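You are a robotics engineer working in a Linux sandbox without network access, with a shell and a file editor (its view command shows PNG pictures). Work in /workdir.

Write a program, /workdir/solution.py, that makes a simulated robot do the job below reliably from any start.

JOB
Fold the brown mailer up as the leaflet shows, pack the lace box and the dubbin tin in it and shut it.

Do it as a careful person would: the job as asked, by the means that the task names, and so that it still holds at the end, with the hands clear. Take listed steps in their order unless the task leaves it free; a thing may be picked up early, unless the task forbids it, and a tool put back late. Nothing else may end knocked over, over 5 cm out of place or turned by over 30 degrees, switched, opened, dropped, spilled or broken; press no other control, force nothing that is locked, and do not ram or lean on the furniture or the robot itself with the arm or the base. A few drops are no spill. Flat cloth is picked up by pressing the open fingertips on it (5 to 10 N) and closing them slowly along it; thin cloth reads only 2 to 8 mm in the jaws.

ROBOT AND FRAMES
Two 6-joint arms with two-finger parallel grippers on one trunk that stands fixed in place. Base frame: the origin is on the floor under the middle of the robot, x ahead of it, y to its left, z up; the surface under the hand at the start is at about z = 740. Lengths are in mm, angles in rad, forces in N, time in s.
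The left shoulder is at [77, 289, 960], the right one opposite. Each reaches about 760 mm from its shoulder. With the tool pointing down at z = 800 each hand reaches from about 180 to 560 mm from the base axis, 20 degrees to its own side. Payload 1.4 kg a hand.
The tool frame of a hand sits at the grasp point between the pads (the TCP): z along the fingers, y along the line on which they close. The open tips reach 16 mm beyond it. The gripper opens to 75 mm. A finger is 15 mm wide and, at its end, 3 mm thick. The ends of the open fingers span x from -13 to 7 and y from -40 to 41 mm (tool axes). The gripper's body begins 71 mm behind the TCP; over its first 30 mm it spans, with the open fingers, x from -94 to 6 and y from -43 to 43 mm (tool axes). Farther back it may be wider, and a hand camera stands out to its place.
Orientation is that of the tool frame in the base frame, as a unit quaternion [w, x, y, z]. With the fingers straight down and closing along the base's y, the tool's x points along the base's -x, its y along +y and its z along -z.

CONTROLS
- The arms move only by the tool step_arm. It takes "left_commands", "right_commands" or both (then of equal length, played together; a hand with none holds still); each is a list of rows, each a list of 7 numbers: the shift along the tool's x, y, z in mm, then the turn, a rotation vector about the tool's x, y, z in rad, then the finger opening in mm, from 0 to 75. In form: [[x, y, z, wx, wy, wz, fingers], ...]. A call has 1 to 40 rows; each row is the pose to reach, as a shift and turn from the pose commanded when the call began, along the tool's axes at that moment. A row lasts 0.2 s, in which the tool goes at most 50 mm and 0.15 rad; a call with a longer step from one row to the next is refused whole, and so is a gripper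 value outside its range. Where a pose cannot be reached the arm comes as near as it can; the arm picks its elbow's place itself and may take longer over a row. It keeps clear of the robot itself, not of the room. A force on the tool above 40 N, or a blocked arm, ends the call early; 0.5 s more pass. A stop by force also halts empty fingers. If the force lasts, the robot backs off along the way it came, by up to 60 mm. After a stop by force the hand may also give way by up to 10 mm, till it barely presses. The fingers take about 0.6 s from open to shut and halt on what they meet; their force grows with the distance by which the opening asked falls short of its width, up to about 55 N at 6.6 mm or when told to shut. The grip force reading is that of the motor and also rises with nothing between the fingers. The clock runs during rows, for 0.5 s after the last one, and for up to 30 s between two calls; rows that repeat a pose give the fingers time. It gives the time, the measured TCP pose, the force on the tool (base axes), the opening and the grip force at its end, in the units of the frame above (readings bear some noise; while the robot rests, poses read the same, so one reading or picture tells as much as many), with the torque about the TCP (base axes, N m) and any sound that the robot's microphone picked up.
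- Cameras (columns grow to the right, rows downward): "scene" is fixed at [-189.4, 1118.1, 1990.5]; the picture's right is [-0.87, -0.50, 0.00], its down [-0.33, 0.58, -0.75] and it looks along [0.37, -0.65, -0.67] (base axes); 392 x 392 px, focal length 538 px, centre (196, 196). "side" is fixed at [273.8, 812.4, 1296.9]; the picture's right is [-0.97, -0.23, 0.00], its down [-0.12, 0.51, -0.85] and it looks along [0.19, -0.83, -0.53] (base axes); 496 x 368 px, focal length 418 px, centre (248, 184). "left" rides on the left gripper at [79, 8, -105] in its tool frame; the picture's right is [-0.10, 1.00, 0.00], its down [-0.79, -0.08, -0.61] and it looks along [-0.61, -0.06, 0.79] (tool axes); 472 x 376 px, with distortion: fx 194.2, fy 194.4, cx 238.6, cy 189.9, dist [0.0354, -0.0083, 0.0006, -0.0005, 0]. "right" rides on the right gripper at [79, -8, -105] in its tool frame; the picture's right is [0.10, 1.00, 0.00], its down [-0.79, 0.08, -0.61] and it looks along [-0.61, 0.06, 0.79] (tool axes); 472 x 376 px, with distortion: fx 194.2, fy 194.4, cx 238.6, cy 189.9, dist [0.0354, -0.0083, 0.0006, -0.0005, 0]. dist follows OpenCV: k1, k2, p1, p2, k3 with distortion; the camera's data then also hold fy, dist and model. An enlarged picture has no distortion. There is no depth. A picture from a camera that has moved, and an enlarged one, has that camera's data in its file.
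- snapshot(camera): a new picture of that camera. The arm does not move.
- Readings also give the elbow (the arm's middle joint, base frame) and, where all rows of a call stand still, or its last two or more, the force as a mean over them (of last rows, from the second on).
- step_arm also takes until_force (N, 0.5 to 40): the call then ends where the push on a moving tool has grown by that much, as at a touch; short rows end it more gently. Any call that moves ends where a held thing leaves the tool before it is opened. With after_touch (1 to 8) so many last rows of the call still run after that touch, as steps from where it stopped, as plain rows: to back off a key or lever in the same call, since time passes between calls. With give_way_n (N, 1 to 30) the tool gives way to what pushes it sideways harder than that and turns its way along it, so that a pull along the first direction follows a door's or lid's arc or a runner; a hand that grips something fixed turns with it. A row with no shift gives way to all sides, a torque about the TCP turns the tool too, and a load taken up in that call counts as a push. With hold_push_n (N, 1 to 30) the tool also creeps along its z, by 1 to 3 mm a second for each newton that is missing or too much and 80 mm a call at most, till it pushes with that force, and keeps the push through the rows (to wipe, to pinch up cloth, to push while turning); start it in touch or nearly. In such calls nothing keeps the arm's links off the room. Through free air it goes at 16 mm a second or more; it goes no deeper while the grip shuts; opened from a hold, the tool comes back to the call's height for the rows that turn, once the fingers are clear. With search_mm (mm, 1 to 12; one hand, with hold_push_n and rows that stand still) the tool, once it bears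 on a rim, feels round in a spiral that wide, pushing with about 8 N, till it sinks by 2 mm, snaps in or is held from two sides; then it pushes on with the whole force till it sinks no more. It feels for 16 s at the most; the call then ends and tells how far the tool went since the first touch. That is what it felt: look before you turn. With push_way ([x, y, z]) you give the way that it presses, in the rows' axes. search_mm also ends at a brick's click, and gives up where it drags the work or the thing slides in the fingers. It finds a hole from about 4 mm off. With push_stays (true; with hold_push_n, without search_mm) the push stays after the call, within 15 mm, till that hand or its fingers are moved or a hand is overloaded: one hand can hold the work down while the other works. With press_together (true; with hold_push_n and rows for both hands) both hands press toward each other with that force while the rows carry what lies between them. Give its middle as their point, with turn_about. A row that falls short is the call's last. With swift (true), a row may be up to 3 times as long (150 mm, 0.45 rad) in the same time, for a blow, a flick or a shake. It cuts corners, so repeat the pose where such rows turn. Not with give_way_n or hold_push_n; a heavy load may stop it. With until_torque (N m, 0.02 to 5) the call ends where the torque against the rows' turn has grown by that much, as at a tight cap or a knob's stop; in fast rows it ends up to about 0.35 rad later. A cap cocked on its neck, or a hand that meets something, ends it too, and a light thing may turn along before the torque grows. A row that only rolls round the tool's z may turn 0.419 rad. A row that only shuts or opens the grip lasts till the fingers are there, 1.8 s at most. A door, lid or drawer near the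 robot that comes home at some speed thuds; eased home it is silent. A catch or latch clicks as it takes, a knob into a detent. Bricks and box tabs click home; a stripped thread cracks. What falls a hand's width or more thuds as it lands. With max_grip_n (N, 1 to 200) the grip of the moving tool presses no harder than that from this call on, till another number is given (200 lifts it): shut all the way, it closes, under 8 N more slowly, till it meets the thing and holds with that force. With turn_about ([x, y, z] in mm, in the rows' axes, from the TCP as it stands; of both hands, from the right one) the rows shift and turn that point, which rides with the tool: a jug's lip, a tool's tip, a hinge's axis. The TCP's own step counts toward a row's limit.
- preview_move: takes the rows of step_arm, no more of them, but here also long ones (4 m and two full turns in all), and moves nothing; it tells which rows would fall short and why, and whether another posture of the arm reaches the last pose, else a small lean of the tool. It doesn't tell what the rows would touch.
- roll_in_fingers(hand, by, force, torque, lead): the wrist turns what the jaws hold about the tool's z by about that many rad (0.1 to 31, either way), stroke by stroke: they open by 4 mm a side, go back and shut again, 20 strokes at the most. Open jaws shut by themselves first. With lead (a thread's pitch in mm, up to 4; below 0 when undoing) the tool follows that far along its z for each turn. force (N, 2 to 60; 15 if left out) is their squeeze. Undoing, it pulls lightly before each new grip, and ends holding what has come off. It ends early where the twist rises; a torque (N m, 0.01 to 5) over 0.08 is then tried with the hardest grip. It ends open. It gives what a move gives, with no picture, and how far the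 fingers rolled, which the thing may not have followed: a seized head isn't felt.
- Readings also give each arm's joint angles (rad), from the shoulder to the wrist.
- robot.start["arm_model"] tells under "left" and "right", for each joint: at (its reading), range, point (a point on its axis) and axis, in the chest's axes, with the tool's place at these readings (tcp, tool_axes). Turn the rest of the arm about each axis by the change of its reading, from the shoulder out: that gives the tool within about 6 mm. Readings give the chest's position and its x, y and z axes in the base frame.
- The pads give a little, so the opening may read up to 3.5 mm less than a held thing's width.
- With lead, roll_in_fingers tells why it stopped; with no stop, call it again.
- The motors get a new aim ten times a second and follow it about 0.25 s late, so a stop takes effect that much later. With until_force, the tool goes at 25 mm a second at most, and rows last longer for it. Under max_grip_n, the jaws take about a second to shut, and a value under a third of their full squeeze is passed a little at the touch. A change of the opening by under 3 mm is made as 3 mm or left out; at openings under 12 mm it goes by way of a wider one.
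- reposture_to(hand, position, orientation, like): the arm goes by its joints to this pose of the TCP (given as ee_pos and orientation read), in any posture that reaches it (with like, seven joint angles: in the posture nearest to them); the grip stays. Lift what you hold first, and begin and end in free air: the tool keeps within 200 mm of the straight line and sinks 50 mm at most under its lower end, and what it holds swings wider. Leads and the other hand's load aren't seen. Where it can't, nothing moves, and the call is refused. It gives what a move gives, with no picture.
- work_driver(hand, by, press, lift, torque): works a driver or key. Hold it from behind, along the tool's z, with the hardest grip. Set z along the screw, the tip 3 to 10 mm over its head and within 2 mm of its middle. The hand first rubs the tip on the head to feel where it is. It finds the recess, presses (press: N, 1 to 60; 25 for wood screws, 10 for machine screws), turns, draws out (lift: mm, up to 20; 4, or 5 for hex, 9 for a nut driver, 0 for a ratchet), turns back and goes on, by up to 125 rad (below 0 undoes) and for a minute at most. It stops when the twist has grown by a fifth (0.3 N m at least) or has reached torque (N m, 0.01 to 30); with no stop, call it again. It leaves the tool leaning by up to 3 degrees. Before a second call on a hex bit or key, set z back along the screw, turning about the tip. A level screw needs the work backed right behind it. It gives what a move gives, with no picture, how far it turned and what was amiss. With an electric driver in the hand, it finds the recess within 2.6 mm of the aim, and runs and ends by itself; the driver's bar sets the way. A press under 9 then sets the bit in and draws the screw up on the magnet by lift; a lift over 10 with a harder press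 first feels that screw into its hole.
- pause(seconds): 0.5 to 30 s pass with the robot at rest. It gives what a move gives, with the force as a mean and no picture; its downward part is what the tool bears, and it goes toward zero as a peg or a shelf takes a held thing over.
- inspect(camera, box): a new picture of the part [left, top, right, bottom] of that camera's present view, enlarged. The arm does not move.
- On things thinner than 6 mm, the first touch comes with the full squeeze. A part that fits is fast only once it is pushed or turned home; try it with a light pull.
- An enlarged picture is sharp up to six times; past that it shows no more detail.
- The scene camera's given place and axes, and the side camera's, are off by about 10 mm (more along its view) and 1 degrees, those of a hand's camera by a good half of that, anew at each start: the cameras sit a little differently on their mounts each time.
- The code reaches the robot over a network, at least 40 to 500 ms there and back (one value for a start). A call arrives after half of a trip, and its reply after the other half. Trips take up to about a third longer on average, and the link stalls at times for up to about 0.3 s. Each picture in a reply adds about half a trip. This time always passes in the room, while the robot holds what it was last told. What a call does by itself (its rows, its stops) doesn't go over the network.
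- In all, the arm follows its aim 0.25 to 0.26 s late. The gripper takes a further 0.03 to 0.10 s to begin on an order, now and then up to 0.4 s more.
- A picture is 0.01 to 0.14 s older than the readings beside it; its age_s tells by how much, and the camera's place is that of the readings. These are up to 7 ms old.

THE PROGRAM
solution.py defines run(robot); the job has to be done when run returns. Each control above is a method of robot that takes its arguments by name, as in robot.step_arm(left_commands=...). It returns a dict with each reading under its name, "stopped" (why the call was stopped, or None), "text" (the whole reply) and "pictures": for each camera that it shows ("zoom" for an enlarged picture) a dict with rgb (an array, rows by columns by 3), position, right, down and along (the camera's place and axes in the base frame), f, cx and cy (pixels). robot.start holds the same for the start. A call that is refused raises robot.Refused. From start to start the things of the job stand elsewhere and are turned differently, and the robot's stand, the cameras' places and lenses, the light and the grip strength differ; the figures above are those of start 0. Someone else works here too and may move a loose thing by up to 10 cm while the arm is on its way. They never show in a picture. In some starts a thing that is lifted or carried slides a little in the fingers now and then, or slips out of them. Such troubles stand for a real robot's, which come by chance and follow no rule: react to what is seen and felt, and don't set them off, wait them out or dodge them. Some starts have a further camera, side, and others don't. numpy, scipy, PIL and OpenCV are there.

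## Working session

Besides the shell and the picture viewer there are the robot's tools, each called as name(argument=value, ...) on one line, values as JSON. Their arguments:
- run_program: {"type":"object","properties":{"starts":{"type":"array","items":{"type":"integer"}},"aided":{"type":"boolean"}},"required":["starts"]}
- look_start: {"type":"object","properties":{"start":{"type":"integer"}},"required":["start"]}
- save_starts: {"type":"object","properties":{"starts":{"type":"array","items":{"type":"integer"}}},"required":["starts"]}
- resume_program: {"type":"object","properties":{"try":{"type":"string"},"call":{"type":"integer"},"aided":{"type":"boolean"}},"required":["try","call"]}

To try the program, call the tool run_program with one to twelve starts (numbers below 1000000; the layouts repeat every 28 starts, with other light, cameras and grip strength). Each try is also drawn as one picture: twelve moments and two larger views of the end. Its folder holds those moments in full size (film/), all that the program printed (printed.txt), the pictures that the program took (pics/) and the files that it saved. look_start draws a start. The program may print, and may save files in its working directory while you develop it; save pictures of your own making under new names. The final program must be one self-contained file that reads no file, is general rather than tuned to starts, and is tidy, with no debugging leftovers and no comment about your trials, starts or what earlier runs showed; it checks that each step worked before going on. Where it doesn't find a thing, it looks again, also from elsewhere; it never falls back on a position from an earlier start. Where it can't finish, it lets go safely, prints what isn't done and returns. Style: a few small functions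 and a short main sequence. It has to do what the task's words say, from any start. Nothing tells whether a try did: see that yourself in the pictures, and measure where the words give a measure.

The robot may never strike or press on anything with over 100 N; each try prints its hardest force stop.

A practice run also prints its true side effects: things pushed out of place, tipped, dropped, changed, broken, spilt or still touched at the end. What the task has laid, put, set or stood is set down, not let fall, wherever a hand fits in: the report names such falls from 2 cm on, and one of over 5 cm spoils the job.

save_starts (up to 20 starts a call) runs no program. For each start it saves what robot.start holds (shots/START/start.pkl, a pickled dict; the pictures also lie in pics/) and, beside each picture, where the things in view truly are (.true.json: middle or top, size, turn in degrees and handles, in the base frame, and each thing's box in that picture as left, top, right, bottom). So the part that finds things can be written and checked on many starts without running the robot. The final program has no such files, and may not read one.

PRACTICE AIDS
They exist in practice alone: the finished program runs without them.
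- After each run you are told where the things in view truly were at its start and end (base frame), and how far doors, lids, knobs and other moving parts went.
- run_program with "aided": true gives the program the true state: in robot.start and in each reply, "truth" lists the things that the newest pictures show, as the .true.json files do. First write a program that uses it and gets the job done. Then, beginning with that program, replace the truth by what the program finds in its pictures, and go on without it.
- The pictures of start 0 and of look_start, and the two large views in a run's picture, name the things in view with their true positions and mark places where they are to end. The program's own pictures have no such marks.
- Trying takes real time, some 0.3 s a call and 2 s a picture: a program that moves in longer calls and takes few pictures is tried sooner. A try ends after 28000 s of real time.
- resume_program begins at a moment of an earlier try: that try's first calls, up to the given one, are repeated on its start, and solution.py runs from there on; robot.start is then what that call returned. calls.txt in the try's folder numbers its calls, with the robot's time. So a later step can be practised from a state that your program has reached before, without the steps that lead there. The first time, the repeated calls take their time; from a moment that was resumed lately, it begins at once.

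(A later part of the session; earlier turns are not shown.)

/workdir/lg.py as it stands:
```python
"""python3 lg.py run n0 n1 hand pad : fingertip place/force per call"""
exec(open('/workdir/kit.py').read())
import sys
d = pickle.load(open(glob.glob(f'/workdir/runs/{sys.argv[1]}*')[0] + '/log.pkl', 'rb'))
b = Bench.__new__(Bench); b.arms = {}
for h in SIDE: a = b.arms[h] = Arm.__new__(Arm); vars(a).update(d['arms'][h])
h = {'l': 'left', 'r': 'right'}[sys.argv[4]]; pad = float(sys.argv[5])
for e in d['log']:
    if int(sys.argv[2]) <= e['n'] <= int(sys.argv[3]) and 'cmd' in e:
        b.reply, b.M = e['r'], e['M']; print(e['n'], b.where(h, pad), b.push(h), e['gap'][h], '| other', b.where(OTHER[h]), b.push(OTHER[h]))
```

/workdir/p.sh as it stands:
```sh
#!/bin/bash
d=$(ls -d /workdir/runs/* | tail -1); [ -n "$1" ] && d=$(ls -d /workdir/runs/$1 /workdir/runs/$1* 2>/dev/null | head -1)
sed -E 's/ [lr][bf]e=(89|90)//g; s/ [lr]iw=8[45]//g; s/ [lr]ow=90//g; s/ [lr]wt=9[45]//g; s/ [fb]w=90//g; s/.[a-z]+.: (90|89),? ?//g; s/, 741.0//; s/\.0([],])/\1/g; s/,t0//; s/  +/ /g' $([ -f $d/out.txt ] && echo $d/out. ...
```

```bash
cd /workdir && ./p.sh 065_start16 | tail -12; ./p.sh 065_start17 | tail -90
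```

```text
lead lag[-0.3 -3.3 2.6] #539 [50.7 0.7 10. ] F [0.4 0.6 1.2] g51 M[370, -12],-91 bw=89 l=-30 liw=86 llw=91
 seen #544 [377.5 3.8] -89.9 {} | true M[370, -12],-91 bw=89 l=-30 liw=86 llw=91 rlw=94 tf=58
inside (array([-52.2, 5.5, 0. ]), 90) lac[373, -37, 751],-92 inM[24.9 3.4 8. ] dub[372, 40, 752],-179,t0 inM[-52. 1.1 9. ] #544 M[370, -12],-91,t0 bw=89 l=-30 liw=86 llw=91 rlw=94 tf=58
 survey [376.7 5.7] -89.8 [] 0.05 #548 M[370, -12],-91 liw=86 llw=91 rlw=94
== shut 548 1175 cpu 32
Traceback (most recent call last):
 File "solution.py", line 1557, in run
 File "solution.py", line 1605, in main
 File "solution.py", line 1468, in shut
 File "solution.py", line 728, in hold
<run_path>.Failed: the mailer could not be pinned to the table

lead lag[ 2.6 -4.8 5.4] #486 [118.7 102.7 110.5] F [-1.3 3.9 1.9] g56 M[382, -6],-91 fw=91 liw=86 llw=49
lead lag[-1. -4.5 6.4] #488 [109.7 92.8 115.7] F [-1.7 -3.4 0.1] g56 M[382, -6],-91 fw=91 liw=86 llw=63
lead lag[-1. -4.5 6.4] #489 [ 94. 82.5 118.6] F [-2.5 -0.4 0.3] g56 M[382, -6],-91 fw=91 l=-32 liw=86 llw=87 lwt=93
lead lag[ 1.7 -3.7 4.5] #491 [ 76.5 79. 116.6] F [-1. 2.6 -0.6] g56 M[382, -6],-91 fw=91 l=-35 liw=86 llw=107 lwt=93
lead lag[-3. -4.4 7.8] #494 [ 69.9 75.7 117. ] F [-1.6 -5.1 3.2] g41 M[382, -6],-91 bw=89 fw=91 l=-28 liw=86 llw=119 lwt=93
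lead lag[-4.9 -5.3 8.4] #496 [ 54.7 76.9 116.9] F [-3.2 -4.8 1.3] g34 M[382, -6],-91 bw=88 fw=91 l=-26 liw=86 llw=139 lwt=93 tf=19
STOP 497 stopped in row 7 (left hand): the held thing left the tool; the commanded pose is now the measured one
pinched #498 [ 55.1 83.8 112.3] F [ 0.5 0.3 -0.7] g15 M[382, -6],-90 bw=89 fw=91 l=-27 liw=86 llw=161 lwt=93 tf=19
wing off #500 [188.3 77.3 128.8] F [-0.5 -1.2 0.1] g48 M[382, -6],-90 fw=91 liw=86 llw=92
 survey [375.5 1.6] -89.3 [('lid', -35), ('tuck', 25)] 0.01 #504 M[382, -6],-90 liw=86 llw=92 lwt=93 rlw=-1
 shows left wing [-2583 -1964]
lead lag[1.6 6.5 7.3] #518 [119.2 102.4 109.4] F [-0.7 3.3 1.4] g56 M[383, -5],-89 fw=91 liw=86 lwt=93 rlw=47
lead lag[-1.6 7.1 9.2] #520 [109.6 92.7 114.6] F [-1.8 -2.6 1.7] g56 M[383, -5],-89 fw=91 liw=86 lwt=93 rlw=57
lead lag[-1.6 7.1 9.2] #521 [ 93.6 82.5 119.6] F [-2.5 1.4 0.1] g56 M[383, -5],-89 fw=91 l=-26 liw=86 lwt=93 rlw=83
lead lag[2.6 3.1 4. ] #524 [ 77.4 80.5 115.4] F [-0.7 3. -0.3] g56 M[383, -5],-89 fw=91 l=-35 liw=86 lwt=93 rlw=106
lead lag[0.3 4.6 6.4] #526 [ 69.7 74.2 118. ] F [-2.1 -2.3 -0.7] g40 M[383, -5],-89 fw=91 l=-29 liw=86 lwt=93 rlw=116
lead lag[0.3 4.6 6.4] #527 [ 54.7 75.4 116.2] F [-2.9 -1.1 0.7] g34 M[383, -5],-89 fw=91 l=-28 liw=86 lwt=93 rlw=137 tf=19
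pinched #528 [ 55.2 82.6 112.7] F [-1.4 -0.6 -1.3] g15 M[383, -5],-89 bw=91 fw=91 l=-28 liw=86 lwt=93 rlw=161 tf=18
wing off #530 [190.7 77.7 126.7] F [-1.2 -1.5 0.8] g48 M[383, -5],-89 bw=91 liw=86 lwt=93 rlw=94
 survey [375.9 4.2] -88.4 [('lid', -30), ('tuck', 7)] 0.01 #534 M[383, -5],-89 liw=86 llw=92 lwt=93 rlw=94
 shows right wing [-1513 -987]
gripped #546 [ 63. 117.2 187.5] F [-0.3 0.4 0.7] g2 M[383, -5],-89 l=-28 liw=86 lwt=93 rlw=94 tf=22
folded #547 [ 62.3 103.6 167.3] F [-1.4 2.2 -5. ] g2 M[383, -5],-89 bw=89 l=-32 liw=86 lwt=93 rlw=94 tf=102
tuck off #550 [141.2 77. 219.4] F [0.3 1.7 0.4] g41 M[383, -5],-89 liw=86 lwt=93
 survey [375.3 3.9] -88.3 [('lid', -29), ('tuck', 62)] 0.02 #554 M[383, -6],-89 liw=86 llw=92 lwt=93 rlw=94
 shows tuck [-5126 -5769 -5433]
== pack_lace_box 554 1224 cpu 32
pick [ 361.7 -456.8] (array([ 361.4, -456.1]), 0) lac[359, -462, 748],179 inM[455.5 -32. 5. ] dub[397, 448, 749],165,t0 inM[-453.7 21.9 6. ] #558 M[383, -6],-89,t0 l=-30 liw=86 llw=92 lwt=93 rlw=94 tf
lead lag[ 0.7 0.4 -1.2] #560 [458.9 -29.2 25.9] F [0.8 0.5 0.3] g75 M[383, -6],-89 l=-30 liw=86 llw=92 lwt=93 rlw=94 tf=58
lead lag[ 0.7 0.4 -1.2] #561 [460.1 -27. 1.3] F [-0. -0.9 -0.6] g75 M[383, -6],-89 l=-30 liw=86 llw=92 lwt=93 rlw=94 tf=58
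seat -1.3165547037343686 False lac[362, -220, 829],-90,t1 inM[213.6 -24.7 86. ] dub[397, 448, 749],165 inM[-453.7 21.9 6. ] #565 [215.7 -19.8 81.2] F [0.1 0.4 1.3] g39 M[383, -6],-89,t0 liw=86 llw=92 
 seen #567 [379.9 3.6] -88.5 {} | true M[383, -6],-89 l=-30 liw=86 lwt=93 rlw=94
lead lag[2.8 1.3 2. ] #569 [ 28.4 -12.3 69.5] F [-0.7 1.4 -1.4] g39 M[383, -6],-89 l=-30 liw=86 lwt=93 rlw=94
lead lag[2.8 1.3 2. ] #570 [30.5 1. 31.8] F [-1.4 1.6 0.2] g39 M[383, -6],-89 l=-30 liw=86 lwt=93 rlw=94
lead lag[0. 0. 0.] #571 [28.5 2.2 10.5] F [-0.3 0. -1.2] g39 M[383, -6],-89 l=-30 liw=86
 seen #576 [378.7 2.3] -88.2 {} | true M[383, -6],-89 l=-31 liw=86 llw=88 lwt=93 rlw=94 tf=58
inside (array([22.3, 8.7, 0. ]), 179) lac[391, -27, 751],-90 inM[21.1 7.6 8. ] dub[397, 448, 749],165,t0 inM[-453.7 21.9 6. ] #576 M[383, -6],-89,t0 l=-31 liw=86 llw=88 lwt=93 rlw=94 tf=58
 survey [376.2 2.7] -89.6 [] 0.03 #580 M[383, -6],-89 liw=86 llw=88 lwt=93 rlw=94
== pack_tin 580 1275 cpu 34
pick [381.7 459.2] (array([379.4, 457. ]), 0) lac[391, -27, 751],-90 inM[21.1 7.6 8. ] dub[397, 448, 749],165,t0 inM[-453.7 21.9 6. ] #584 M[383, -6],-89,t0 l=-31 llw=88 lwt=93 rlw=94 tf=58
lead lag[ 2.1 1.9 -0.4] #587 [454.4 6.9 25.6] F [ 0.2 0.9 -1. ] g75 M[383, -6],-89 l=-31 llw=88 lwt=93 rlw=94 tf=58
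lead lag[ 2.1 1.9 -0.4] #588 [453.9 5.8 1.1] F [ 0.5 2. -0.8] g75 M[383, -6],-89 l=-31 llw=88 lwt=93 rlw=94 tf=58
seat -1.242417015180024 False lac[391, -27, 751],-90 inM[21.1 7.6 8. ] dub[363, 211, 832],45,t0 inM[-217.3 -16.2 89. ] #592 [214.2 -21.4 83.2] F [0.4 0.2 1. ] g50 M[383, -6],-89,t0 liw=86 llw=88 lwt=9
 seen #594 [380. 2.1] -88.3 {} | true M[383, -6],-89 l=-31 liw=86 llw=88 lwt=93 rlw=94
lead lag[2.4 0. 0. ] #596 [ 56.7 -12.9 70.7] F [-0.3 1.2 -0.2] g50 M[383, -6],-89 l=-31 liw=86 llw=88 lwt=93 rlw=94
lead lag[2.4 0. 0. ] #597 [58.5 -0.8 32.9] F [-1.2 1.8 0.4] g50 M[383, -6],-89 l=-31 liw=86 llw=88 lwt=93
lead lag[ 3.4 0.1 -1. ] #600 [58.8 0.2 9.8] F [-0.4 2. 0.6] g50 M[383, -6],-89 l=-31 liw=86 llw=88 lwt=93
lead lag[0.4 0.6 0. ] #603 [47.4 1.3 9.5] F [ 0.8 -1. 0.5] g50 M[383, -6],-89 l=-31 liw=86 llw=88 lwt=93
 seen #608 [378.6 3.8] -88.1 {} | true M[383, -6],-89 l=-31 llw=88 lwt=93 rlw=94 tf=58
inside (array([-49.6, 5.9, 0. ]), 88) lac[391, -30, 751],-90 inM[24.1 7.6 8. ] dub[384, 45, 752],47,t0 inM[-51. 1.9 9. ] #608 M[383, -6],-89,t0 l=-31 llw=88 lwt=93 rlw=94 tf=58
 survey [375.8 3.6] -88.1 [] 0.04 #612 M[383, -6],-89 liw=86 llw=88 lwt=93 rlw=94
== shut 612 1332 cpu 35
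lid -20 #628 [ 50.2 97.5 143. ] F [ 0.5 -3.2 -0. ] g0 M[383, -6],-89 bw=91 l=-15 liw=86 llw=88 lwt=93 rlw=94 tf=58
lid 0 #629 [ 50.4 66.4 148.7] F [ 1. -1.8 0.1] g0 M[383, -6],-89 bw=91 liw=86 llw=88 lwt=93 rlw=94 tf=58
lid 15 #630 [ 50.6 42.8 147.7] F [-0.8 -2.4 0.2] g0 M[383, -6],-89 bw=91 l=16 liw=86 llw=88 lwt=93 rlw=94 tf=58
lid 30 #631 [ 50.5 22. 141.6] F [-0.1 -4.1 -0.4] g0 M[382, -6],-89 l=30 liw=86 llw=88 lwt=93 rlw=94 tf=58
lid 45 #632 [ 49.3 2. 128. ] F [-0.2 -3.2 -0.1] g0 M[382, -6],-90 l=44 liw=86 llw=89 lwt=93 rlw=94 tf=58
lid 60 #633 [ 48.8 -13.8 111.1] F [ 0.4 -2.6 -1.2] g0 M[382, -6],-90 l=59 liw=86 llw=89 lwt=93 rlw=94 tf=58
let go #634 [130.5 20.9 154.8] F [0.2 1.7 0.9] g0 M[382, -6],-90 bw=91 l=26 liw=86 llw=89 lwt=93 rlw=94
lead lag[2.2 0.6 4.5] #638 [-33.7 -7.7 152.8] F [-2.3 1.4 -0.4] g75 M[382, -6],-90 bw=91 l=35 liw=86 llw=89 lwt=93 rlw=94 tf=67
lead lag[2.2 0.6 4.5] #639 [-36.3 -23. 122.6] F [ 1.4 -0.3 -1.1] g75 M[382, -6],-90 bw=91 l=49 liw=86 llw=89 lwt=93 rlw=94 tf=71
lead lag[3.3 0.4 1.7] #641 [-35. -24.3 112.5] F [ 0.5 1. -1.5] g69 M[382, -6],-90 bw=91 l=51 liw=86 llw=89 lwt=93 rlw=94 tf=79
lead lag[ 7.3 -0.4 3.9] #644 [-32.7 -25.4 107.5] F [-1.3 3.8 -1.1] g57 M[382, -6],-90 bw=91 l=53 liw=86 llw=89 lwt=93 rlw=94 tf=90
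lead lag[ 9.6 -0.6 5.7] #646 [-33.1 -24.5 104.3] F [-0.4 3.9 -2.1] g43 M[382, -6],-89 bw=91 l=57 liw=86 llw=89 lwt=93 rlw=94 tf=102
turned #649 [-32.3 -8. 104.5] F [ -1.7 3.5 -11.7] g43 M[382, -6],-89 bw=89 fw=89 l=63 liw=86 llw=89 lwt=93 rlw=94 tf=98
press 80 0 #651 [-31.9 -16.5 81.4] F [ 1.2 -1.3 -1.9] g70 M[382, -6],-89 bw=91 fw=89 l=78 liw=86 llw=89 lwt=93 rlw=94 tf=59
press 90 3 #652 [-25.5 -19.6 70.4] F [ 1.6 2.1 -9.5] g70 M[382, -6],-89 bw=91 l=86 liw=86 llw=89 lwt=93 rlw=94 tf=46
press 90 12 #653 [-24.8 -20.8 68.5] F [ 1.1 3.2 -17.8] g71 M[382, -6],-89 bw=91 fw=91 l=87 liw=86 llw=89 lwt=93 rlw=94 tf=41
off #654 [-16.5 -59.7 143. ] F [0.7 0.1 1.9] g70 M[382, -6],-89 bw=91 fw=91 l=53 liw=86 llw=89 lwt=93 rlw=94 tf=52
 survey [372.9 2.4] -88.6 [('lid', 56), ('tuck', 67)] 0.03 #658 M[382, -7],-89 liw=86 llw=89 lwt=93 rlw=94
lead lag[0.3 0.3 3.3] #674 [-35. -6.6 150.1] F [0. 0.1 0.8] g75 M[382, -7],-89 bw=91 fw=91 l=53 liw=86 llw=89 lwt=93 rlw=94 tf=52
lead lag[0.3 0.3 3.3] #675 [-34.4 -23.4 120.1] F [ 1.4 -1.1 -0.1] g75 M[382, -7],-89 bw=91 fw=91 l=57 liw=86 llw=89 lwt=93 rlw=94 tf=52
lead lag[2.1 1.6 2. ] #677 [-32.7 -24.8 110.3] F [ 0.6 0.8 -0.6] g69 M[382, -7],-89 bw=91 fw=91 l=60 liw=86 llw=89 lwt=93 rlw=94 tf=61
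lead lag[11.9 6.8 6.3] #680 [-31.2 -26.3 106.4] F [-1.7 4.6 -1. ] g56 M[382, -7],-89 fw=91 l=62 liw=86 llw=89 lwt=93 rlw=94 tf=72
lead lag[14. 10. 11.4] #683 [-31. -24.1 105.3] F [-2.7 3.6 -2. ] g44 M[382, -7],-89 bw=88 fw=91 l=63 liw=86 llw=89 lwt=93 rlw=94 tf=88
lead lag[14. 10. 11.4] #684 [-33.1 -27.1 96.4] F [ 0.2 2.8 -2.6] g44 M[382, -7],-89 bw=88 fw=91 l=69 liw=86 llw=89 lwt=93 rlw=94 tf=90
lead lag[14. 10. 11.4] #685 [-31.7 -31.8 84.6] F [-1. 5.8 -6.4] g44 M[382, -7],-89 bw=88 fw=91 l=76 liw=86 llw=89 lwt=93 rlw=94 tf=85
turned #686 [-31.8 -21.6 90.7] F [-2. 1.8 -0.9] g43 M[382, -7],-89 fw=91 l=74 liw=86 llw=89 lwt=93 rlw=94 tf=64
press 80 0 #688 [-29.4 -19.8 79.1] F [ 1.8 -0.4 -0.9] g71 M[382, -7],-89 bw=91 fw=91 l=81 liw=86 llw=89 lwt=93 rlw=94 tf=59
press 90 3 #689 [-24.8 -22.6 69.8] F [ 2.3 3.6 -10.7] g70 M[382, -7],-89 bw=91 fw=91 l=87 liw=86 llw=89 lwt=93 rlw=94 tf=46
press 90 12 #690 [-23.8 -23.1 68.6] F [ 1.2 6. -21.5] g70 M[382, -7],-89 bw=91 fw=91 l=87 liw=86 llw=89 lwt=93 rlw=94 tf=38
off #691 [-18.4 -60.2 142. ] F [0.5 0.4 0.6] g70 M[382, -7],-89 bw=91 fw=91 l=54 liw=86 llw=89 lwt=93 rlw=94 tf=50
 survey [373.8 0.7] -88.2 [('lid', 57), ('tuck', 45)] 0.04 #695 M[382, -8],-89 liw=86 llw=89 lwt=93 rlw=94
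Traceback (most recent call last):
 File "solution.py", line 1557, in run
 File "solution.py", line 1605, in main
 File "solution.py", line 1468, in shut
 File "solution.py", line 728, in hold
<run_path>.Failed: the mailer could not be pinned to the table
```

```bash
cd /workdir && for s in 16 17 3 8 9 21 22 24 26 27; do n=$(./p.sh 065_start$s | grep '== shut' | awk '{print $3}'); echo "start $s shut at $n"; python3 lg.py 065_start$s $((n+3)) $((n+15)) l 0 | cut -d'|' -f1 | tail -9; done
```

```text
start 16 shut at 548
553 [96.1 -0.2 61.8] [-1.6 -0.9 -4.5] 0 
554 [96.7 -0.1 61.6] [-0.1 -0.8 -6.6] 0 
555 [96.2 -0.2 62.1] [ 0.1 -0.1 -9.5] 0 
556 [108.6  -1.7  43.2] [-0.3 -0.8 -0.8] 0 
557 [113.7  -4.4  36.4] [ 0.2 -0.7  0.7] 0 
558 [116.8  -6.2  32.1] [-0.6  1.8 -0.3] 0 
559 [120.7  -7.1  27.2] [-0.6  0.9 -0.8] 0 
560 [123.   -6.8  25. ] [ 0.6  0.4 -1.2] 0 
561 [126.7  -9.4  20.3] [-0.2  1.2 -0.6] 0 
start 17 shut at 612
619 [93.9 -1.7 62.3] [-0.7 -0.5 -9.3] 0 
620 [93.5 -1.1 62.5] [ -0.6  -2.6 -11.4] 0 
621 [93.2 -1.1 63.2] [ -0.3  -1.5 -15. ] 0 
622 [93.8 -2.4 62.4] [ -1.2  -1.1 -16.5] 0 
623 [93.5 -2.1 62.3] [ -1.6  -1.8 -16.8] 0 
624 [93.1 -2.9 62.1] [ -0.6  -1.8 -19.9] 0 
625 [93.2 -4.5 61.8] [ -0.   -2.2 -21.4] 0 
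626 [93.3 -4.2 61.9] [ -0.3  -2.9 -21.7] 0 
627 [93.5 -4.6 61.5] [ -0.9  -2.1 -20.7] 0 
start 3 shut at 541
548 [95.3 -1.4 61.8] [-2.8  0.8 -8.9] 0 
549 [95.1 -2.1 62.5] [ -3.4  -0.8 -12.5] 0 
550 [95.1 -4.6 62.4] [ -2.9   0.3 -14.6] 0 
551 [94.6 -5.7 62.4] [ -3.4   0.1 -16. ] 0 
552 [94.9 -5.9 62.8] [ -4.3   0.1 -20.4] 0 
553 [95.  -6.1 62.8] [ -4.7   0.4 -19.9] 0 
554 [94.7 -6.6 62.8] [ -3.    1.4 -19.4] 0 
555 [94.8 -6.  63. ] [ -4.2   0.1 -20.6] 0 
556 [94.8 -6.2 62.9] [ -3.5   0.5 -19.7] 0 
start 8 shut at 593
600 [95.4 -4.  60.8] [-1.1  0.3 -7.2] 0 
601 [95.2 -6.9 60.4] [ -0.8  -0.  -10.3] 0 
602 [95.4 -8.7 60.1] [ -3.1   0.1 -12.6] 0 
603 [95.6 -9.4 60.5] [ -2.    1.1 -15. ] 0 
604 [94.9 -8.5 60.5] [ -1.6  -1.  -16.9] 0 
605 [94.8 -8.8 61. ] [ -3.2  -2.3 -21.3] 0 
606 [94.8 -8.4 60.9] [ -4.7  -2.7 -20.7] 0 
607 [94.5 -8.8 60.9] [ -1.6  -2.1 -19.2] 0 
608 [94.5 -8.8 61.2] [ -2.8  -1.8 -20.9] 0 
start 9 shut at 562
569 [92.5 -0.2 62.7] [-1.  -0.3 -9.1] 0 
570 [92.5  0.8 63. ] [ -2.2  -2.5 -11.6] 0 
571 [92.4  1.7 63.8] [ -3.5  -2.7 -14.1] 0 
572 [92.2  0.2 63.5] [ -2.4  -1.1 -16.1] 0 
573 [92.1  1.1 64.2] [ -2.3  -2.4 -20.2] 0 
574 [92.1  1.5 64.2] [ -2.   -3.3 -20.5] 0 
575 [92.2  1.2 63.8] [ -3.   -2.2 -18.3] 0 
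576 [91.9  1.  64.1] [ -2.   -1.9 -19.1] 0 
577 [92.   1.3 64.1] [ -2.6  -2.3 -19.4] 0 
start 21 shut at 547
554 [95.3 -0.3 62. ] [-0.7 -0.4 -9.2] 0 
555 [95.4 -2.7 61.7] [ -1.2   1.1 -10.7] 0 
556 [94.9 -4.1 62.2] [ -1.1   0.9 -12.8] 0 
557 [95.  -4.2 62. ] [ -2.    0.4 -14.3] 0 
558 [95.  -4.9 62.2] [ -2.5   0.3 -18.2] 0 
559 [94.1 -6.3 62.9] [ -3.6  -1.1 -20.8] 0 
560 [94.2 -7.5 62.2] [ -3.4  -0.1 -19.7] 0 
561 [94.3 -7.3 62.4] [ -4.3  -0.3 -20.7] 0 
562 [94.2 -7.2 62.3] [ -3.4  -0.7 -20.1] 0 
start 22 shut at 619
626 [95.6  1.4 62. ] [-0.4 -1.4 -7.5] 0 
627 [95.1  1.3 61.9] [ -2.5  -1.5 -10.3] 0 
628 [94.7  1.2 62.4] [  0.   -2.2 -13. ] 0 
629 [94.4  1.  62.6] [ -1.3  -1.6 -15. ] 0 
630 [94.2  0.5 62.1] [ -2.4  -1.5 -17.9] 0 
631 [94.2 -0.6 62.1] [ -4.   -2.1 -21.3] 0 
632 [94.1 -0.5 62.1] [ -3.2  -2.6 -20.5] 0 
633 [94.2 -0.2 62. ] [ -3.1  -3.5 -19.6] 0 
634 [94.3 -0.7 61.9] [ -4.   -2.3 -20.1] 0 
start 24 shut at 549
556 [93.4 -0.5 62.8] [-0.6 -1.7 -8.7] 0 
557 [94.  -0.  63.3] [  0.3  -0.4 -12.3] 0 
558 [93.4 -0.3 63.4] [ -0.9  -2.4 -14.1] 0 
559 [92.6 -0.2 63.9] [ -2.6  -0.8 -17.8] 0 
560 [92.5 -0.7 63.3] [ -2.4  -2.2 -18.5] 0 
561 [92.8 -0.1 63.4] [ -1.2  -2.8 -19.3] 0 
562 [93.1 -1.1 62.6] [ -1.2  -2.8 -20.5] 0 
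563 [93.3 -1.2 62.4] [ -2.1  -2.7 -20.3] 0 
564 [93.3 -1.8 62.3] [ -1.4  -2.1 -19.9] 0 
start 26 shut at 531
538 [93.9  0.2 62.3] [-0.8  0.2 -7.6] 0 
539 [93.4  1.3 62.9] [ -1.   -1.1 -11.7] 0 
540 [93.7  0.3 62.3] [ -0.5   0.1 -12. ] 0 
541 [92.8  1.8 63.6] [ -0.6  -2.  -17. ] 0 
542 [92.6  1.4 63.6] [ -2.1  -1.7 -19.1] 0 
543 [92.8  1.2 63.3] [ -0.5  -1.4 -20.8] 0 
544 [92.9  1.  63.2] [ -1.3  -2.1 -20.1] 0 
545 [92.6  0.8 63.3] [ -0.4  -0.8 -20.4] 0 
546 [92.7  1.1 63.4] [ -1.5  -1.5 -20.9] 0 
start 27 shut at 551
558 [93.   1.4 64. ] [ 0.1 -0.9 -8.5] 0 
559 [92.2 -0.3 63.6] [  0.1   1.3 -10.6] 0 
560 [91.6  0.8 64.3] [ -0.3  -1.1 -13.4] 0 
561 [91.2  1.6 64.8] [ -0.2  -2.4 -17. ] 0 
562 [91.1  0.7 64.2] [ -2.7  -2.4 -19.6] 0 
563 [90.9  0.2 64.1] [ -2.2  -1.1 -21.2] 0 
564 [90.9 -0.1 64.1] [ -2.1  -0.4 -21.3] 0 
565 [91.   0.4 63.9] [ -1.3  -1.8 -19.9] 0 
566 [91.   0.3 64.1] [ -2.4  -1.3 -21. ] 0 
```

```bash
cd /workdir && for s in 3 8 9 21 22 24 26 27; do echo "start $s"; ./p.sh 065_start$s | sed -n '/== shut/,$p' | grep -E 'lead|turned|press|off|let go' | sed -E 's/ (liw|llw|rlw|lwt|rwt|riw|bw|fw)=[0-9]+//g' ; done
```

```text
start 3
let go #561 [128.6 22.8 156.5] F [0.3 1.1 0.8] g0 M[379, 3],-90 l=23 tf=58
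lead lag[0. 0. 0.] #563 [-34.3 -8.4 151.9] F [ 2.3 -0.6 -1.8] g75 M[379, 3],-90 l=34 tf=70
lead lag[0. 0. 0.] #564 [-34.1 -25.4 119.9] F [ 0.7 -0.8 -0.8] g75 M[379, 3],-90 l=48 tf=73
lead lag[0. 0. 0.] #565 [-33.5 -25.1 112.6] F [ 0.1 -0.3 -2.1] g69 M[379, 3],-90 l=49 tf=80
lead lag[7.5 4.3 1.8] #568 [-30.5 -26.1 108. ] F [-2.2 2.7 -1.6] g56 M[379, 2],-90 l=52 tf=89
lead lag[12.9 10.7 5.2] #571 [-29. -24.5 105.4] F [-4.7 4.7 -1.9] g43 M[379, 2],-90 l=55 tf=102
lead lag[12.9 10.7 5.2] #572 [-31.9 -25.2 93.5] F [ 0. 2.6 -1.9] g43 M[379, 2],-90 l=63 tf=108
lead lag[6.1 7.7 6.5] #575 [-34. -27.9 83.5] F [ 0.1 2.5 -0.8] g43 M[379, 2],-90 l=68 tf=110
turned #576 [-33.3 -12.7 95.7] F [-1.6 0. -0.6] g43 M[379, 2],-90 l=66 tf=104
press 80 0 #578 [-33.9 -13.2 85.4] F [ 2.7 -1.5 -1.8] g70 M[379, 2],-90 l=75 tf=101
press 90 3 #579 [-17.9 -21.7 64.8] F [ 1.1 -1.1 -1.6] g70 M[379, 2],-90 l=90 tf=90
press 90 12 #580 [-16.9 -24.9 61.8] F [-0.1 0.4 -9.6] g70 M[379, 2],-90 l=92 tf=88
off #581 [-16.7 -58.7 143.2] F [-0.2 0.3 0.6] g70 M[379, 2],-90 l=91 tf=88
start 8
let go #614 [130. 22. 157.7] F [0.2 1.3 0.5] g0 M[388, -7],-90 l=25 tf=58
lead lag[0. 0. 0.] #616 [-34.3 -8.3 151.7] F [ 2.1 -1.5 -1.6] g75 M[388, -7],-90 l=34 tf=69
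lead lag[0. 0. 0.] #617 [-34.3 -25.7 120.8] F [ 1.2 -0.8 -1.8] g75 M[388, -7],-90 l=47 tf=73
lead lag[6.3 4. 0.7] #620 [-31.5 -25.1 110.5] F [-2.2 2.4 -2. ] g69 M[388, -7],-90 l=48 tf=82
lead lag[6.3 4. 0.7] #621 [-32.8 -24.6 107.1] F [ 0.8 -0.1 -1.9] g55 M[388, -7],-90 l=53 tf=90
lead lag[14. 10. 5.4] #624 [-29.3 -24.9 104.9] F [-3.5 5.5 -2.8] g43 M[389, -7],-90 l=57 tf=100
lead lag[14. 10. 5.4] #625 [-32.4 -26.5 94.2] F [-0.3 2.8 -3.1] g43 M[389, -7],-90 l=63 tf=105
lead lag[12. 9.4 6.7] #627 [-33. -28.4 81.9] F [ 0.5 2.9 -0.6] g43 M[389, -7],-90 l=69 tf=109
turned #628 [-36. -14.8 96.9] F [-0.9 0.9 -1. ] g43 M[389, -7],-90 l=66 tf=103
press 80 0 #630 [-31.7 -15.1 84.2] F [ 1.5 -0.7 -1.4] g70 M[389, -7],-90 l=75 tf=101
press 90 3 #631 [-18.6 -23.9 65.1] F [ 1.4 0.5 -1.7] g70 M[389, -7],-90 l=89 tf=91
press 90 12 #632 [-15.1 -27. 61.2] F [ 1. 0.9 -10. ] g70 M[389, -7],-90 l=91 tf=88
off #633 [-17.8 -59.7 144.2] F [ 0.1 -0.2 0.3] g70 M[389, -7],-90 l=91 tf=88
start 9
let go #582 [129.7 22.6 157.3] F [ 0. -0.1 0.6] g0 M[390, 11],-90 l=24 tf=57
lead lag[2.1 0.1 1.1] #585 [-34. -8.3 154. ] F [-0.4 1. -1.1] g75 M[390, 11],-90 l=33 tf=68
lead lag[2.1 0.1 1.1] #586 [-35.1 -23. 121.7] F [ 1.4 -1. -2. ] g75 M[390, 11],-90 l=46 tf=75
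lead lag[2.1 0.1 1.1] #587 [-34.9 -24.1 113.4] F [ 1.1 -0.1 -2.7] g69 M[390, 11],-90 l=48 tf=82
lead lag[9.9 4.4 2.7] #590 [-31.3 -26.7 106.2] F [-2.3 4.1 -1.8] g56 M[390, 11],-90 l=52 tf=91
lead lag[9.9 4.4 2.7] #591 [-33.5 -23.5 103.7] F [ 1.4 2.7 -2.3] g44 M[390, 11],-90 l=56 tf=107
lead lag[11.8 5.5 7.9] #594 [-31.1 -27.3 94.8] F [-0.9 4.6 -1. ] g44 M[390, 11],-90 l=62 tf=107
lead lag[11.8 5.5 7.9] #595 [-31.5 -28.9 82.9] F [ 0.3 2.7 -1.9] g44 M[390, 11],-90 l=70 tf=108
turned #596 [-35.8 -14.9 96.2] F [-0.9 -0.3 0.3] g44 M[390, 11],-90 l=67 tf=103
press 80 0 #598 [-33. -14. 84.6] F [ 2.7 -1.2 -1.4] g70 M[390, 11],-90 l=75 tf=101
press 90 3 #599 [-21.7 -21.5 67.9] F [ 1.8 0. -3.8] g70 M[390, 11],-90 l=87 tf=92
press 90 12 #600 [-17.6 -26.6 61.7] F [ 1.1 0.6 -10.7] g70 M[390, 11],-90 l=91 tf=88
off #601 [-19.7 -59.4 144.8] F [ 1.8 -0.9 -0.1] g70 M[390, 11],-90 l=91 tf=88
start 21
let go #568 [130.6 20.6 159.1] F [ 0.4 1.5 -0. ] g0 M[370, 6],-90 l=26 tf=58
lead lag[0. 0. 0.] #570 [-34.1 -9.8 152.5] F [ 1.3 -0. -0.8] g75 M[370, 6],-90 l=34 tf=67
lead lag[0. 0. 0.] #571 [-35. -25.7 121.8] F [ 1.8 -1.8 -0.7] g75 M[370, 6],-90 l=48 tf=70
lead lag[ 4.3 3. -1.9] #574 [-33.7 -24.8 111.4] F [ 0.2 0.8 -1.3] g69 M[370, 6],-90 l=49 tf=80
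lead lag[ 8.5 3.3 -0. ] #577 [-32. -24.9 107.3] F [-2. 3.4 -0.6] g56 M[370, 6],-90 l=50 tf=93
lead lag[12.5 3.4 3. ] #580 [-32.2 -23.6 105. ] F [-1.8 4.5 -2.2] g43 M[370, 6],-90 l=55 tf=104
lead lag[12.5 3.4 3. ] #581 [-34. -26. 93.2] F [ 1.6 2.7 -1.7] g43 M[370, 6],-90 l=64 tf=107
lead lag[12.5 3.4 3. ] #582 [-33. -29.1 81.2] F [ 0.8 3. -2. ] g43 M[370, 6],-90 l=71 tf=108
turned #583 [-34. -16.2 95.7] F [-1.9 1.3 -1. ] g43 M[370, 6],-90 l=67 tf=103
press 80 0 #585 [-31.4 -15.5 84.9] F [ 1.1 -2.2 -1.4] g70 M[370, 6],-90 l=76 tf=100
press 90 3 #586 [-18.3 -24.4 66.7] F [ 0.9 -0.8 -1.5] g70 M[370, 6],-90 l=88 tf=91
press 90 12 #587 [-15. -27.5 61.3] F [ 1.3 -0.1 -10. ] g70 M[370, 6],-90 l=91 tf=88
off #588 [-18.4 -60.8 144.7] F [0.3 0.4 1.9] g70 M[370, 6],-90 l=91 tf=88
start 22
let go #640 [128.9 21.4 161.5] F [ 0.8 -1. -0.9] g0 M[393, -4],-89 l=25 tf=57
lead lag[0. 0. 0.] #642 [-34.7 -9.9 151.8] F [ 1.5 -1.2 -0.8] g75 M[393, -4],-89 l=34 tf=69
lead lag[0. 0. 0.] #643 [-35.5 -25.4 121.7] F [ 1. -1. -1.4] g75 M[393, -4],-89 l=48 tf=72
lead lag[ 2.7 -0.2 -2.3] #645 [-33.7 -25.4 111.7] F [ 0.7 0.9 -1.2] g69 M[393, -4],-89 l=49 tf=81
lead lag[ 7.6 0.5 -0.1] #648 [-31.6 -25.2 107.5] F [-1.3 2.9 -1.8] g56 M[393, -4],-89 l=52 tf=90
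lead lag[13. 2.9 3.4] #651 [-30.6 -24.3 105.3] F [-2.4 3.3 -2. ] g43 M[393, -4],-89 l=56 tf=102
lead lag[13. 2.9 3.4] #652 [-32.7 -25.6 94.9] F [ 0.9 2.2 -3.3] g43 M[393, -4],-89 l=64 tf=107
lead lag[13. 2.9 3.4] #653 [-31.3 -29.2 81.4] F [-0.3 3.9 -1.9] g43 M[393, -4],-89 l=72 tf=108
turned #654 [-36.2 -16.9 97.2] F [-0.3 -0.2 -0.1] g43 M[393, -4],-89 l=68 tf=103
press 80 0 #656 [-33.9 -14.8 86.5] F [ 2.8 -1.9 -1.8] g70 M[393, -4],-89 l=75 tf=101
press 90 3 #657 [-20.8 -24.5 66.8] F [ 0.3 0.7 -1.9] g70 M[393, -4],-89 l=89 tf=91
press 90 12 #658 [-17.5 -29.5 61.7] F [ 1.2 0.8 -7.2] g70 M[393, -4],-89 l=91 tf=88
off #659 [-18.4 -59.9 147. ] F [-1.1 -0.4 0.7] g70 M[393, -4],-89 l=91 tf=88
start 24
let go #571 [130.8 21.9 155.8] F [ 0.4 1.1 -0.6] g0 M[377, -16],-92 l=26
lead lag[1.9 0.7 1. ] #574 [-33.4 -8.9 152.5] F [-1.5 1.3 -0.1] g75 M[377, -16],-92 l=34 tf=67
lead lag[1.9 0.7 1. ] #575 [-35.4 -23.9 122.3] F [ 1.3 -0.9 -0.3] g75 M[377, -16],-92 l=48 tf=73
lead lag[8.1 2.9 1.6] #578 [-32.4 -24.5 110.1] F [-2.4 2.2 -1.4] g69 M[377, -16],-92 l=50 tf=82
lead lag[8.1 2.9 1.6] #579 [-34.1 -23.8 106.8] F [ 0.6 0.8 -2.6] g54 M[377, -16],-92 l=53 tf=94
lead lag[11.2 2.6 4.7] #582 [-32.4 -22.8 104.2] F [-0.6 2.2 -1.5] g43 M[377, -16],-92 l=56 tf=105
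lead lag[11.2 2.6 4.7] #583 [-32.8 -26.3 93.9] F [ 0.9 2.6 -1.1] g43 M[377, -16],-92 l=62 tf=107
lead lag[11.2 2.6 4.7] #584 [-31.5 -29.9 81.8] F [-1.2 3.3 -1.5] g43 M[377, -16],-92 l=70 tf=107
turned #585 [-34.2 -15.3 95.4] F [-0.1 -1.1 -0. ] g43 M[377, -16],-92 l=67 tf=103
press 80 0 #587 [-33.5 -15.9 84.7] F [ 2.1 -1. -2.7] g70 M[377, -16],-92 l=76 tf=100
press 90 3 #588 [-18.3 -24.1 65.1] F [ 0.4 -0.1 -1.4] g70 M[377, -16],-92 l=89 tf=91
press 90 12 #589 [-17.1 -27. 60.6] F [ 1.3 0.9 -10.4] g70 M[377, -16],-92 l=91 tf=88
off #590 [-17.5 -60.3 144. ] F [ 0.2 -0.5 0.2] g70 M[377, -16],-92 l=91 tf=88
start 26
let go #552 [130.2 22.7 156.2] F [-0. 1.3 0.2] g0 M[380, 12],-90 l=25
lead lag[0. 0. 0.] #554 [-34.3 -8.9 150.9] F [ 2.2 -0.6 -1.4] g75 M[380, 12],-90 l=35 tf=68
lead lag[0. 0. 0.] #555 [-35.5 -25. 120.4] F [ 2.3 -0.9 -1.5] g75 M[380, 12],-90 l=49 tf=72
lead lag[0. 0. 0.] #556 [-33.6 -25.5 112. ] F [ 1. 1. -2.1] g69 M[380, 12],-90 l=50 tf=79
lead lag[6.3 2.3 2.6] #559 [-31.7 -24.8 108.4] F [-0.6 1.6 -1. ] g56 M[380, 12],-90 l=52 tf=90
lead lag[12.2 6.7 5.3] #562 [-30. -24.2 105.8] F [-2.3 4.3 -3.1] g43 M[380, 12],-90 l=54 tf=103
lead lag[12.2 6.7 5.3] #563 [-31.1 -26. 93.8] F [-1.2 2.8 -2.7] g43 M[380, 12],-90 l=63 tf=107
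lead lag[10.9 10.9 9.2] #566 [-30.5 -29.6 84.2] F [-3.3 3.5 -1.4] g43 M[380, 12],-90 l=69 tf=108
turned #567 [-33.3 -13.8 96. ] F [-2.7 0.4 -1. ] g43 M[380, 12],-90 l=67 tf=103
press 80 0 #569 [-33.6 -13. 84.6] F [ 2.2 -2.5 -1.8] g70 M[380, 12],-90 l=75 tf=101
press 90 3 #570 [-22.2 -21.9 65.1] F [ 0.5 0.2 -2.6] g70 M[380, 11],-90 l=88 tf=91
press 90 12 #571 [-19.5 -25.4 61.4] F [ 0.9 -0.1 -8.2] g70 M[380, 11],-90 l=91 tf=88
off #572 [-18.6 -59.5 142.8] F [-0.1 -0.3 0.5] g70 M[380, 11],-90 l=91 tf=88
start 27
let go #572 [129.5 20.9 156.8] F [-0.4 1.3 -1.6] g0 M[392, 0],-91 l=27 tf=55
lead lag[0. 0. 0.] #574 [-34.7 -7.9 150.1] F [ 1.1 -0.9 -1. ] g75 M[392, 0],-90 l=36 tf=68
lead lag[0. 0. 0.] #575 [-36.1 -24.1 120.4] F [ 1.3 -1.6 -1.2] g75 M[392, 0],-90 l=50 tf=70
lead lag[0. 0. 0.] #576 [-34.5 -25.4 112.5] F [ 1. 1. -2.5] g69 M[392, 0],-90 l=51 tf=77
lead lag[7.8 3.2 2.5] #579 [-30.2 -26.3 105.6] F [-2.6 3.2 -1.7] g56 M[392, 0],-90 l=53 tf=88
lead lag[10.5 3.2 4.9] #581 [-32.5 -23.8 104.2] F [ 1.3 2.5 -2.4] g43 M[392, 0],-90 l=58 tf=102
lead lag[10.5 3.2 4.9] #582 [-31.6 -27.3 97.4] F [-0.8 4.9 -6.5] g43 M[392, 0],-90 l=62 tf=102
lead lag[10.5 3.2 4.9] #583 [-30.9 -28.8 83.6] F [-1.3 5.3 -2.9] g43 M[392, 0],-90 l=69 tf=107
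turned #584 [-32.8 -12.8 96.2] F [-2.6 0.9 -1.5] g43 M[392, 0],-90 l=66 tf=103
press 80 0 #586 [-32.6 -12.7 85.1] F [ 1.2 -0.6 -0.4] g70 M[392, 0],-90 l=74 tf=101
press 90 3 #587 [-18.5 -23.3 64.6] F [ 0.4 -0.3 -1.6] g70 M[392, 0],-90 l=89 tf=90
press 90 12 #588 [-16.9 -26.2 61. ] F [ 0.7 1.7 -10.7] g70 M[392, 0],-90 l=91 tf=88
off #589 [-18. -59.3 145.1] F [0.6 0.2 0.7] g70 M[392, 0],-90 l=91 tf=88
```

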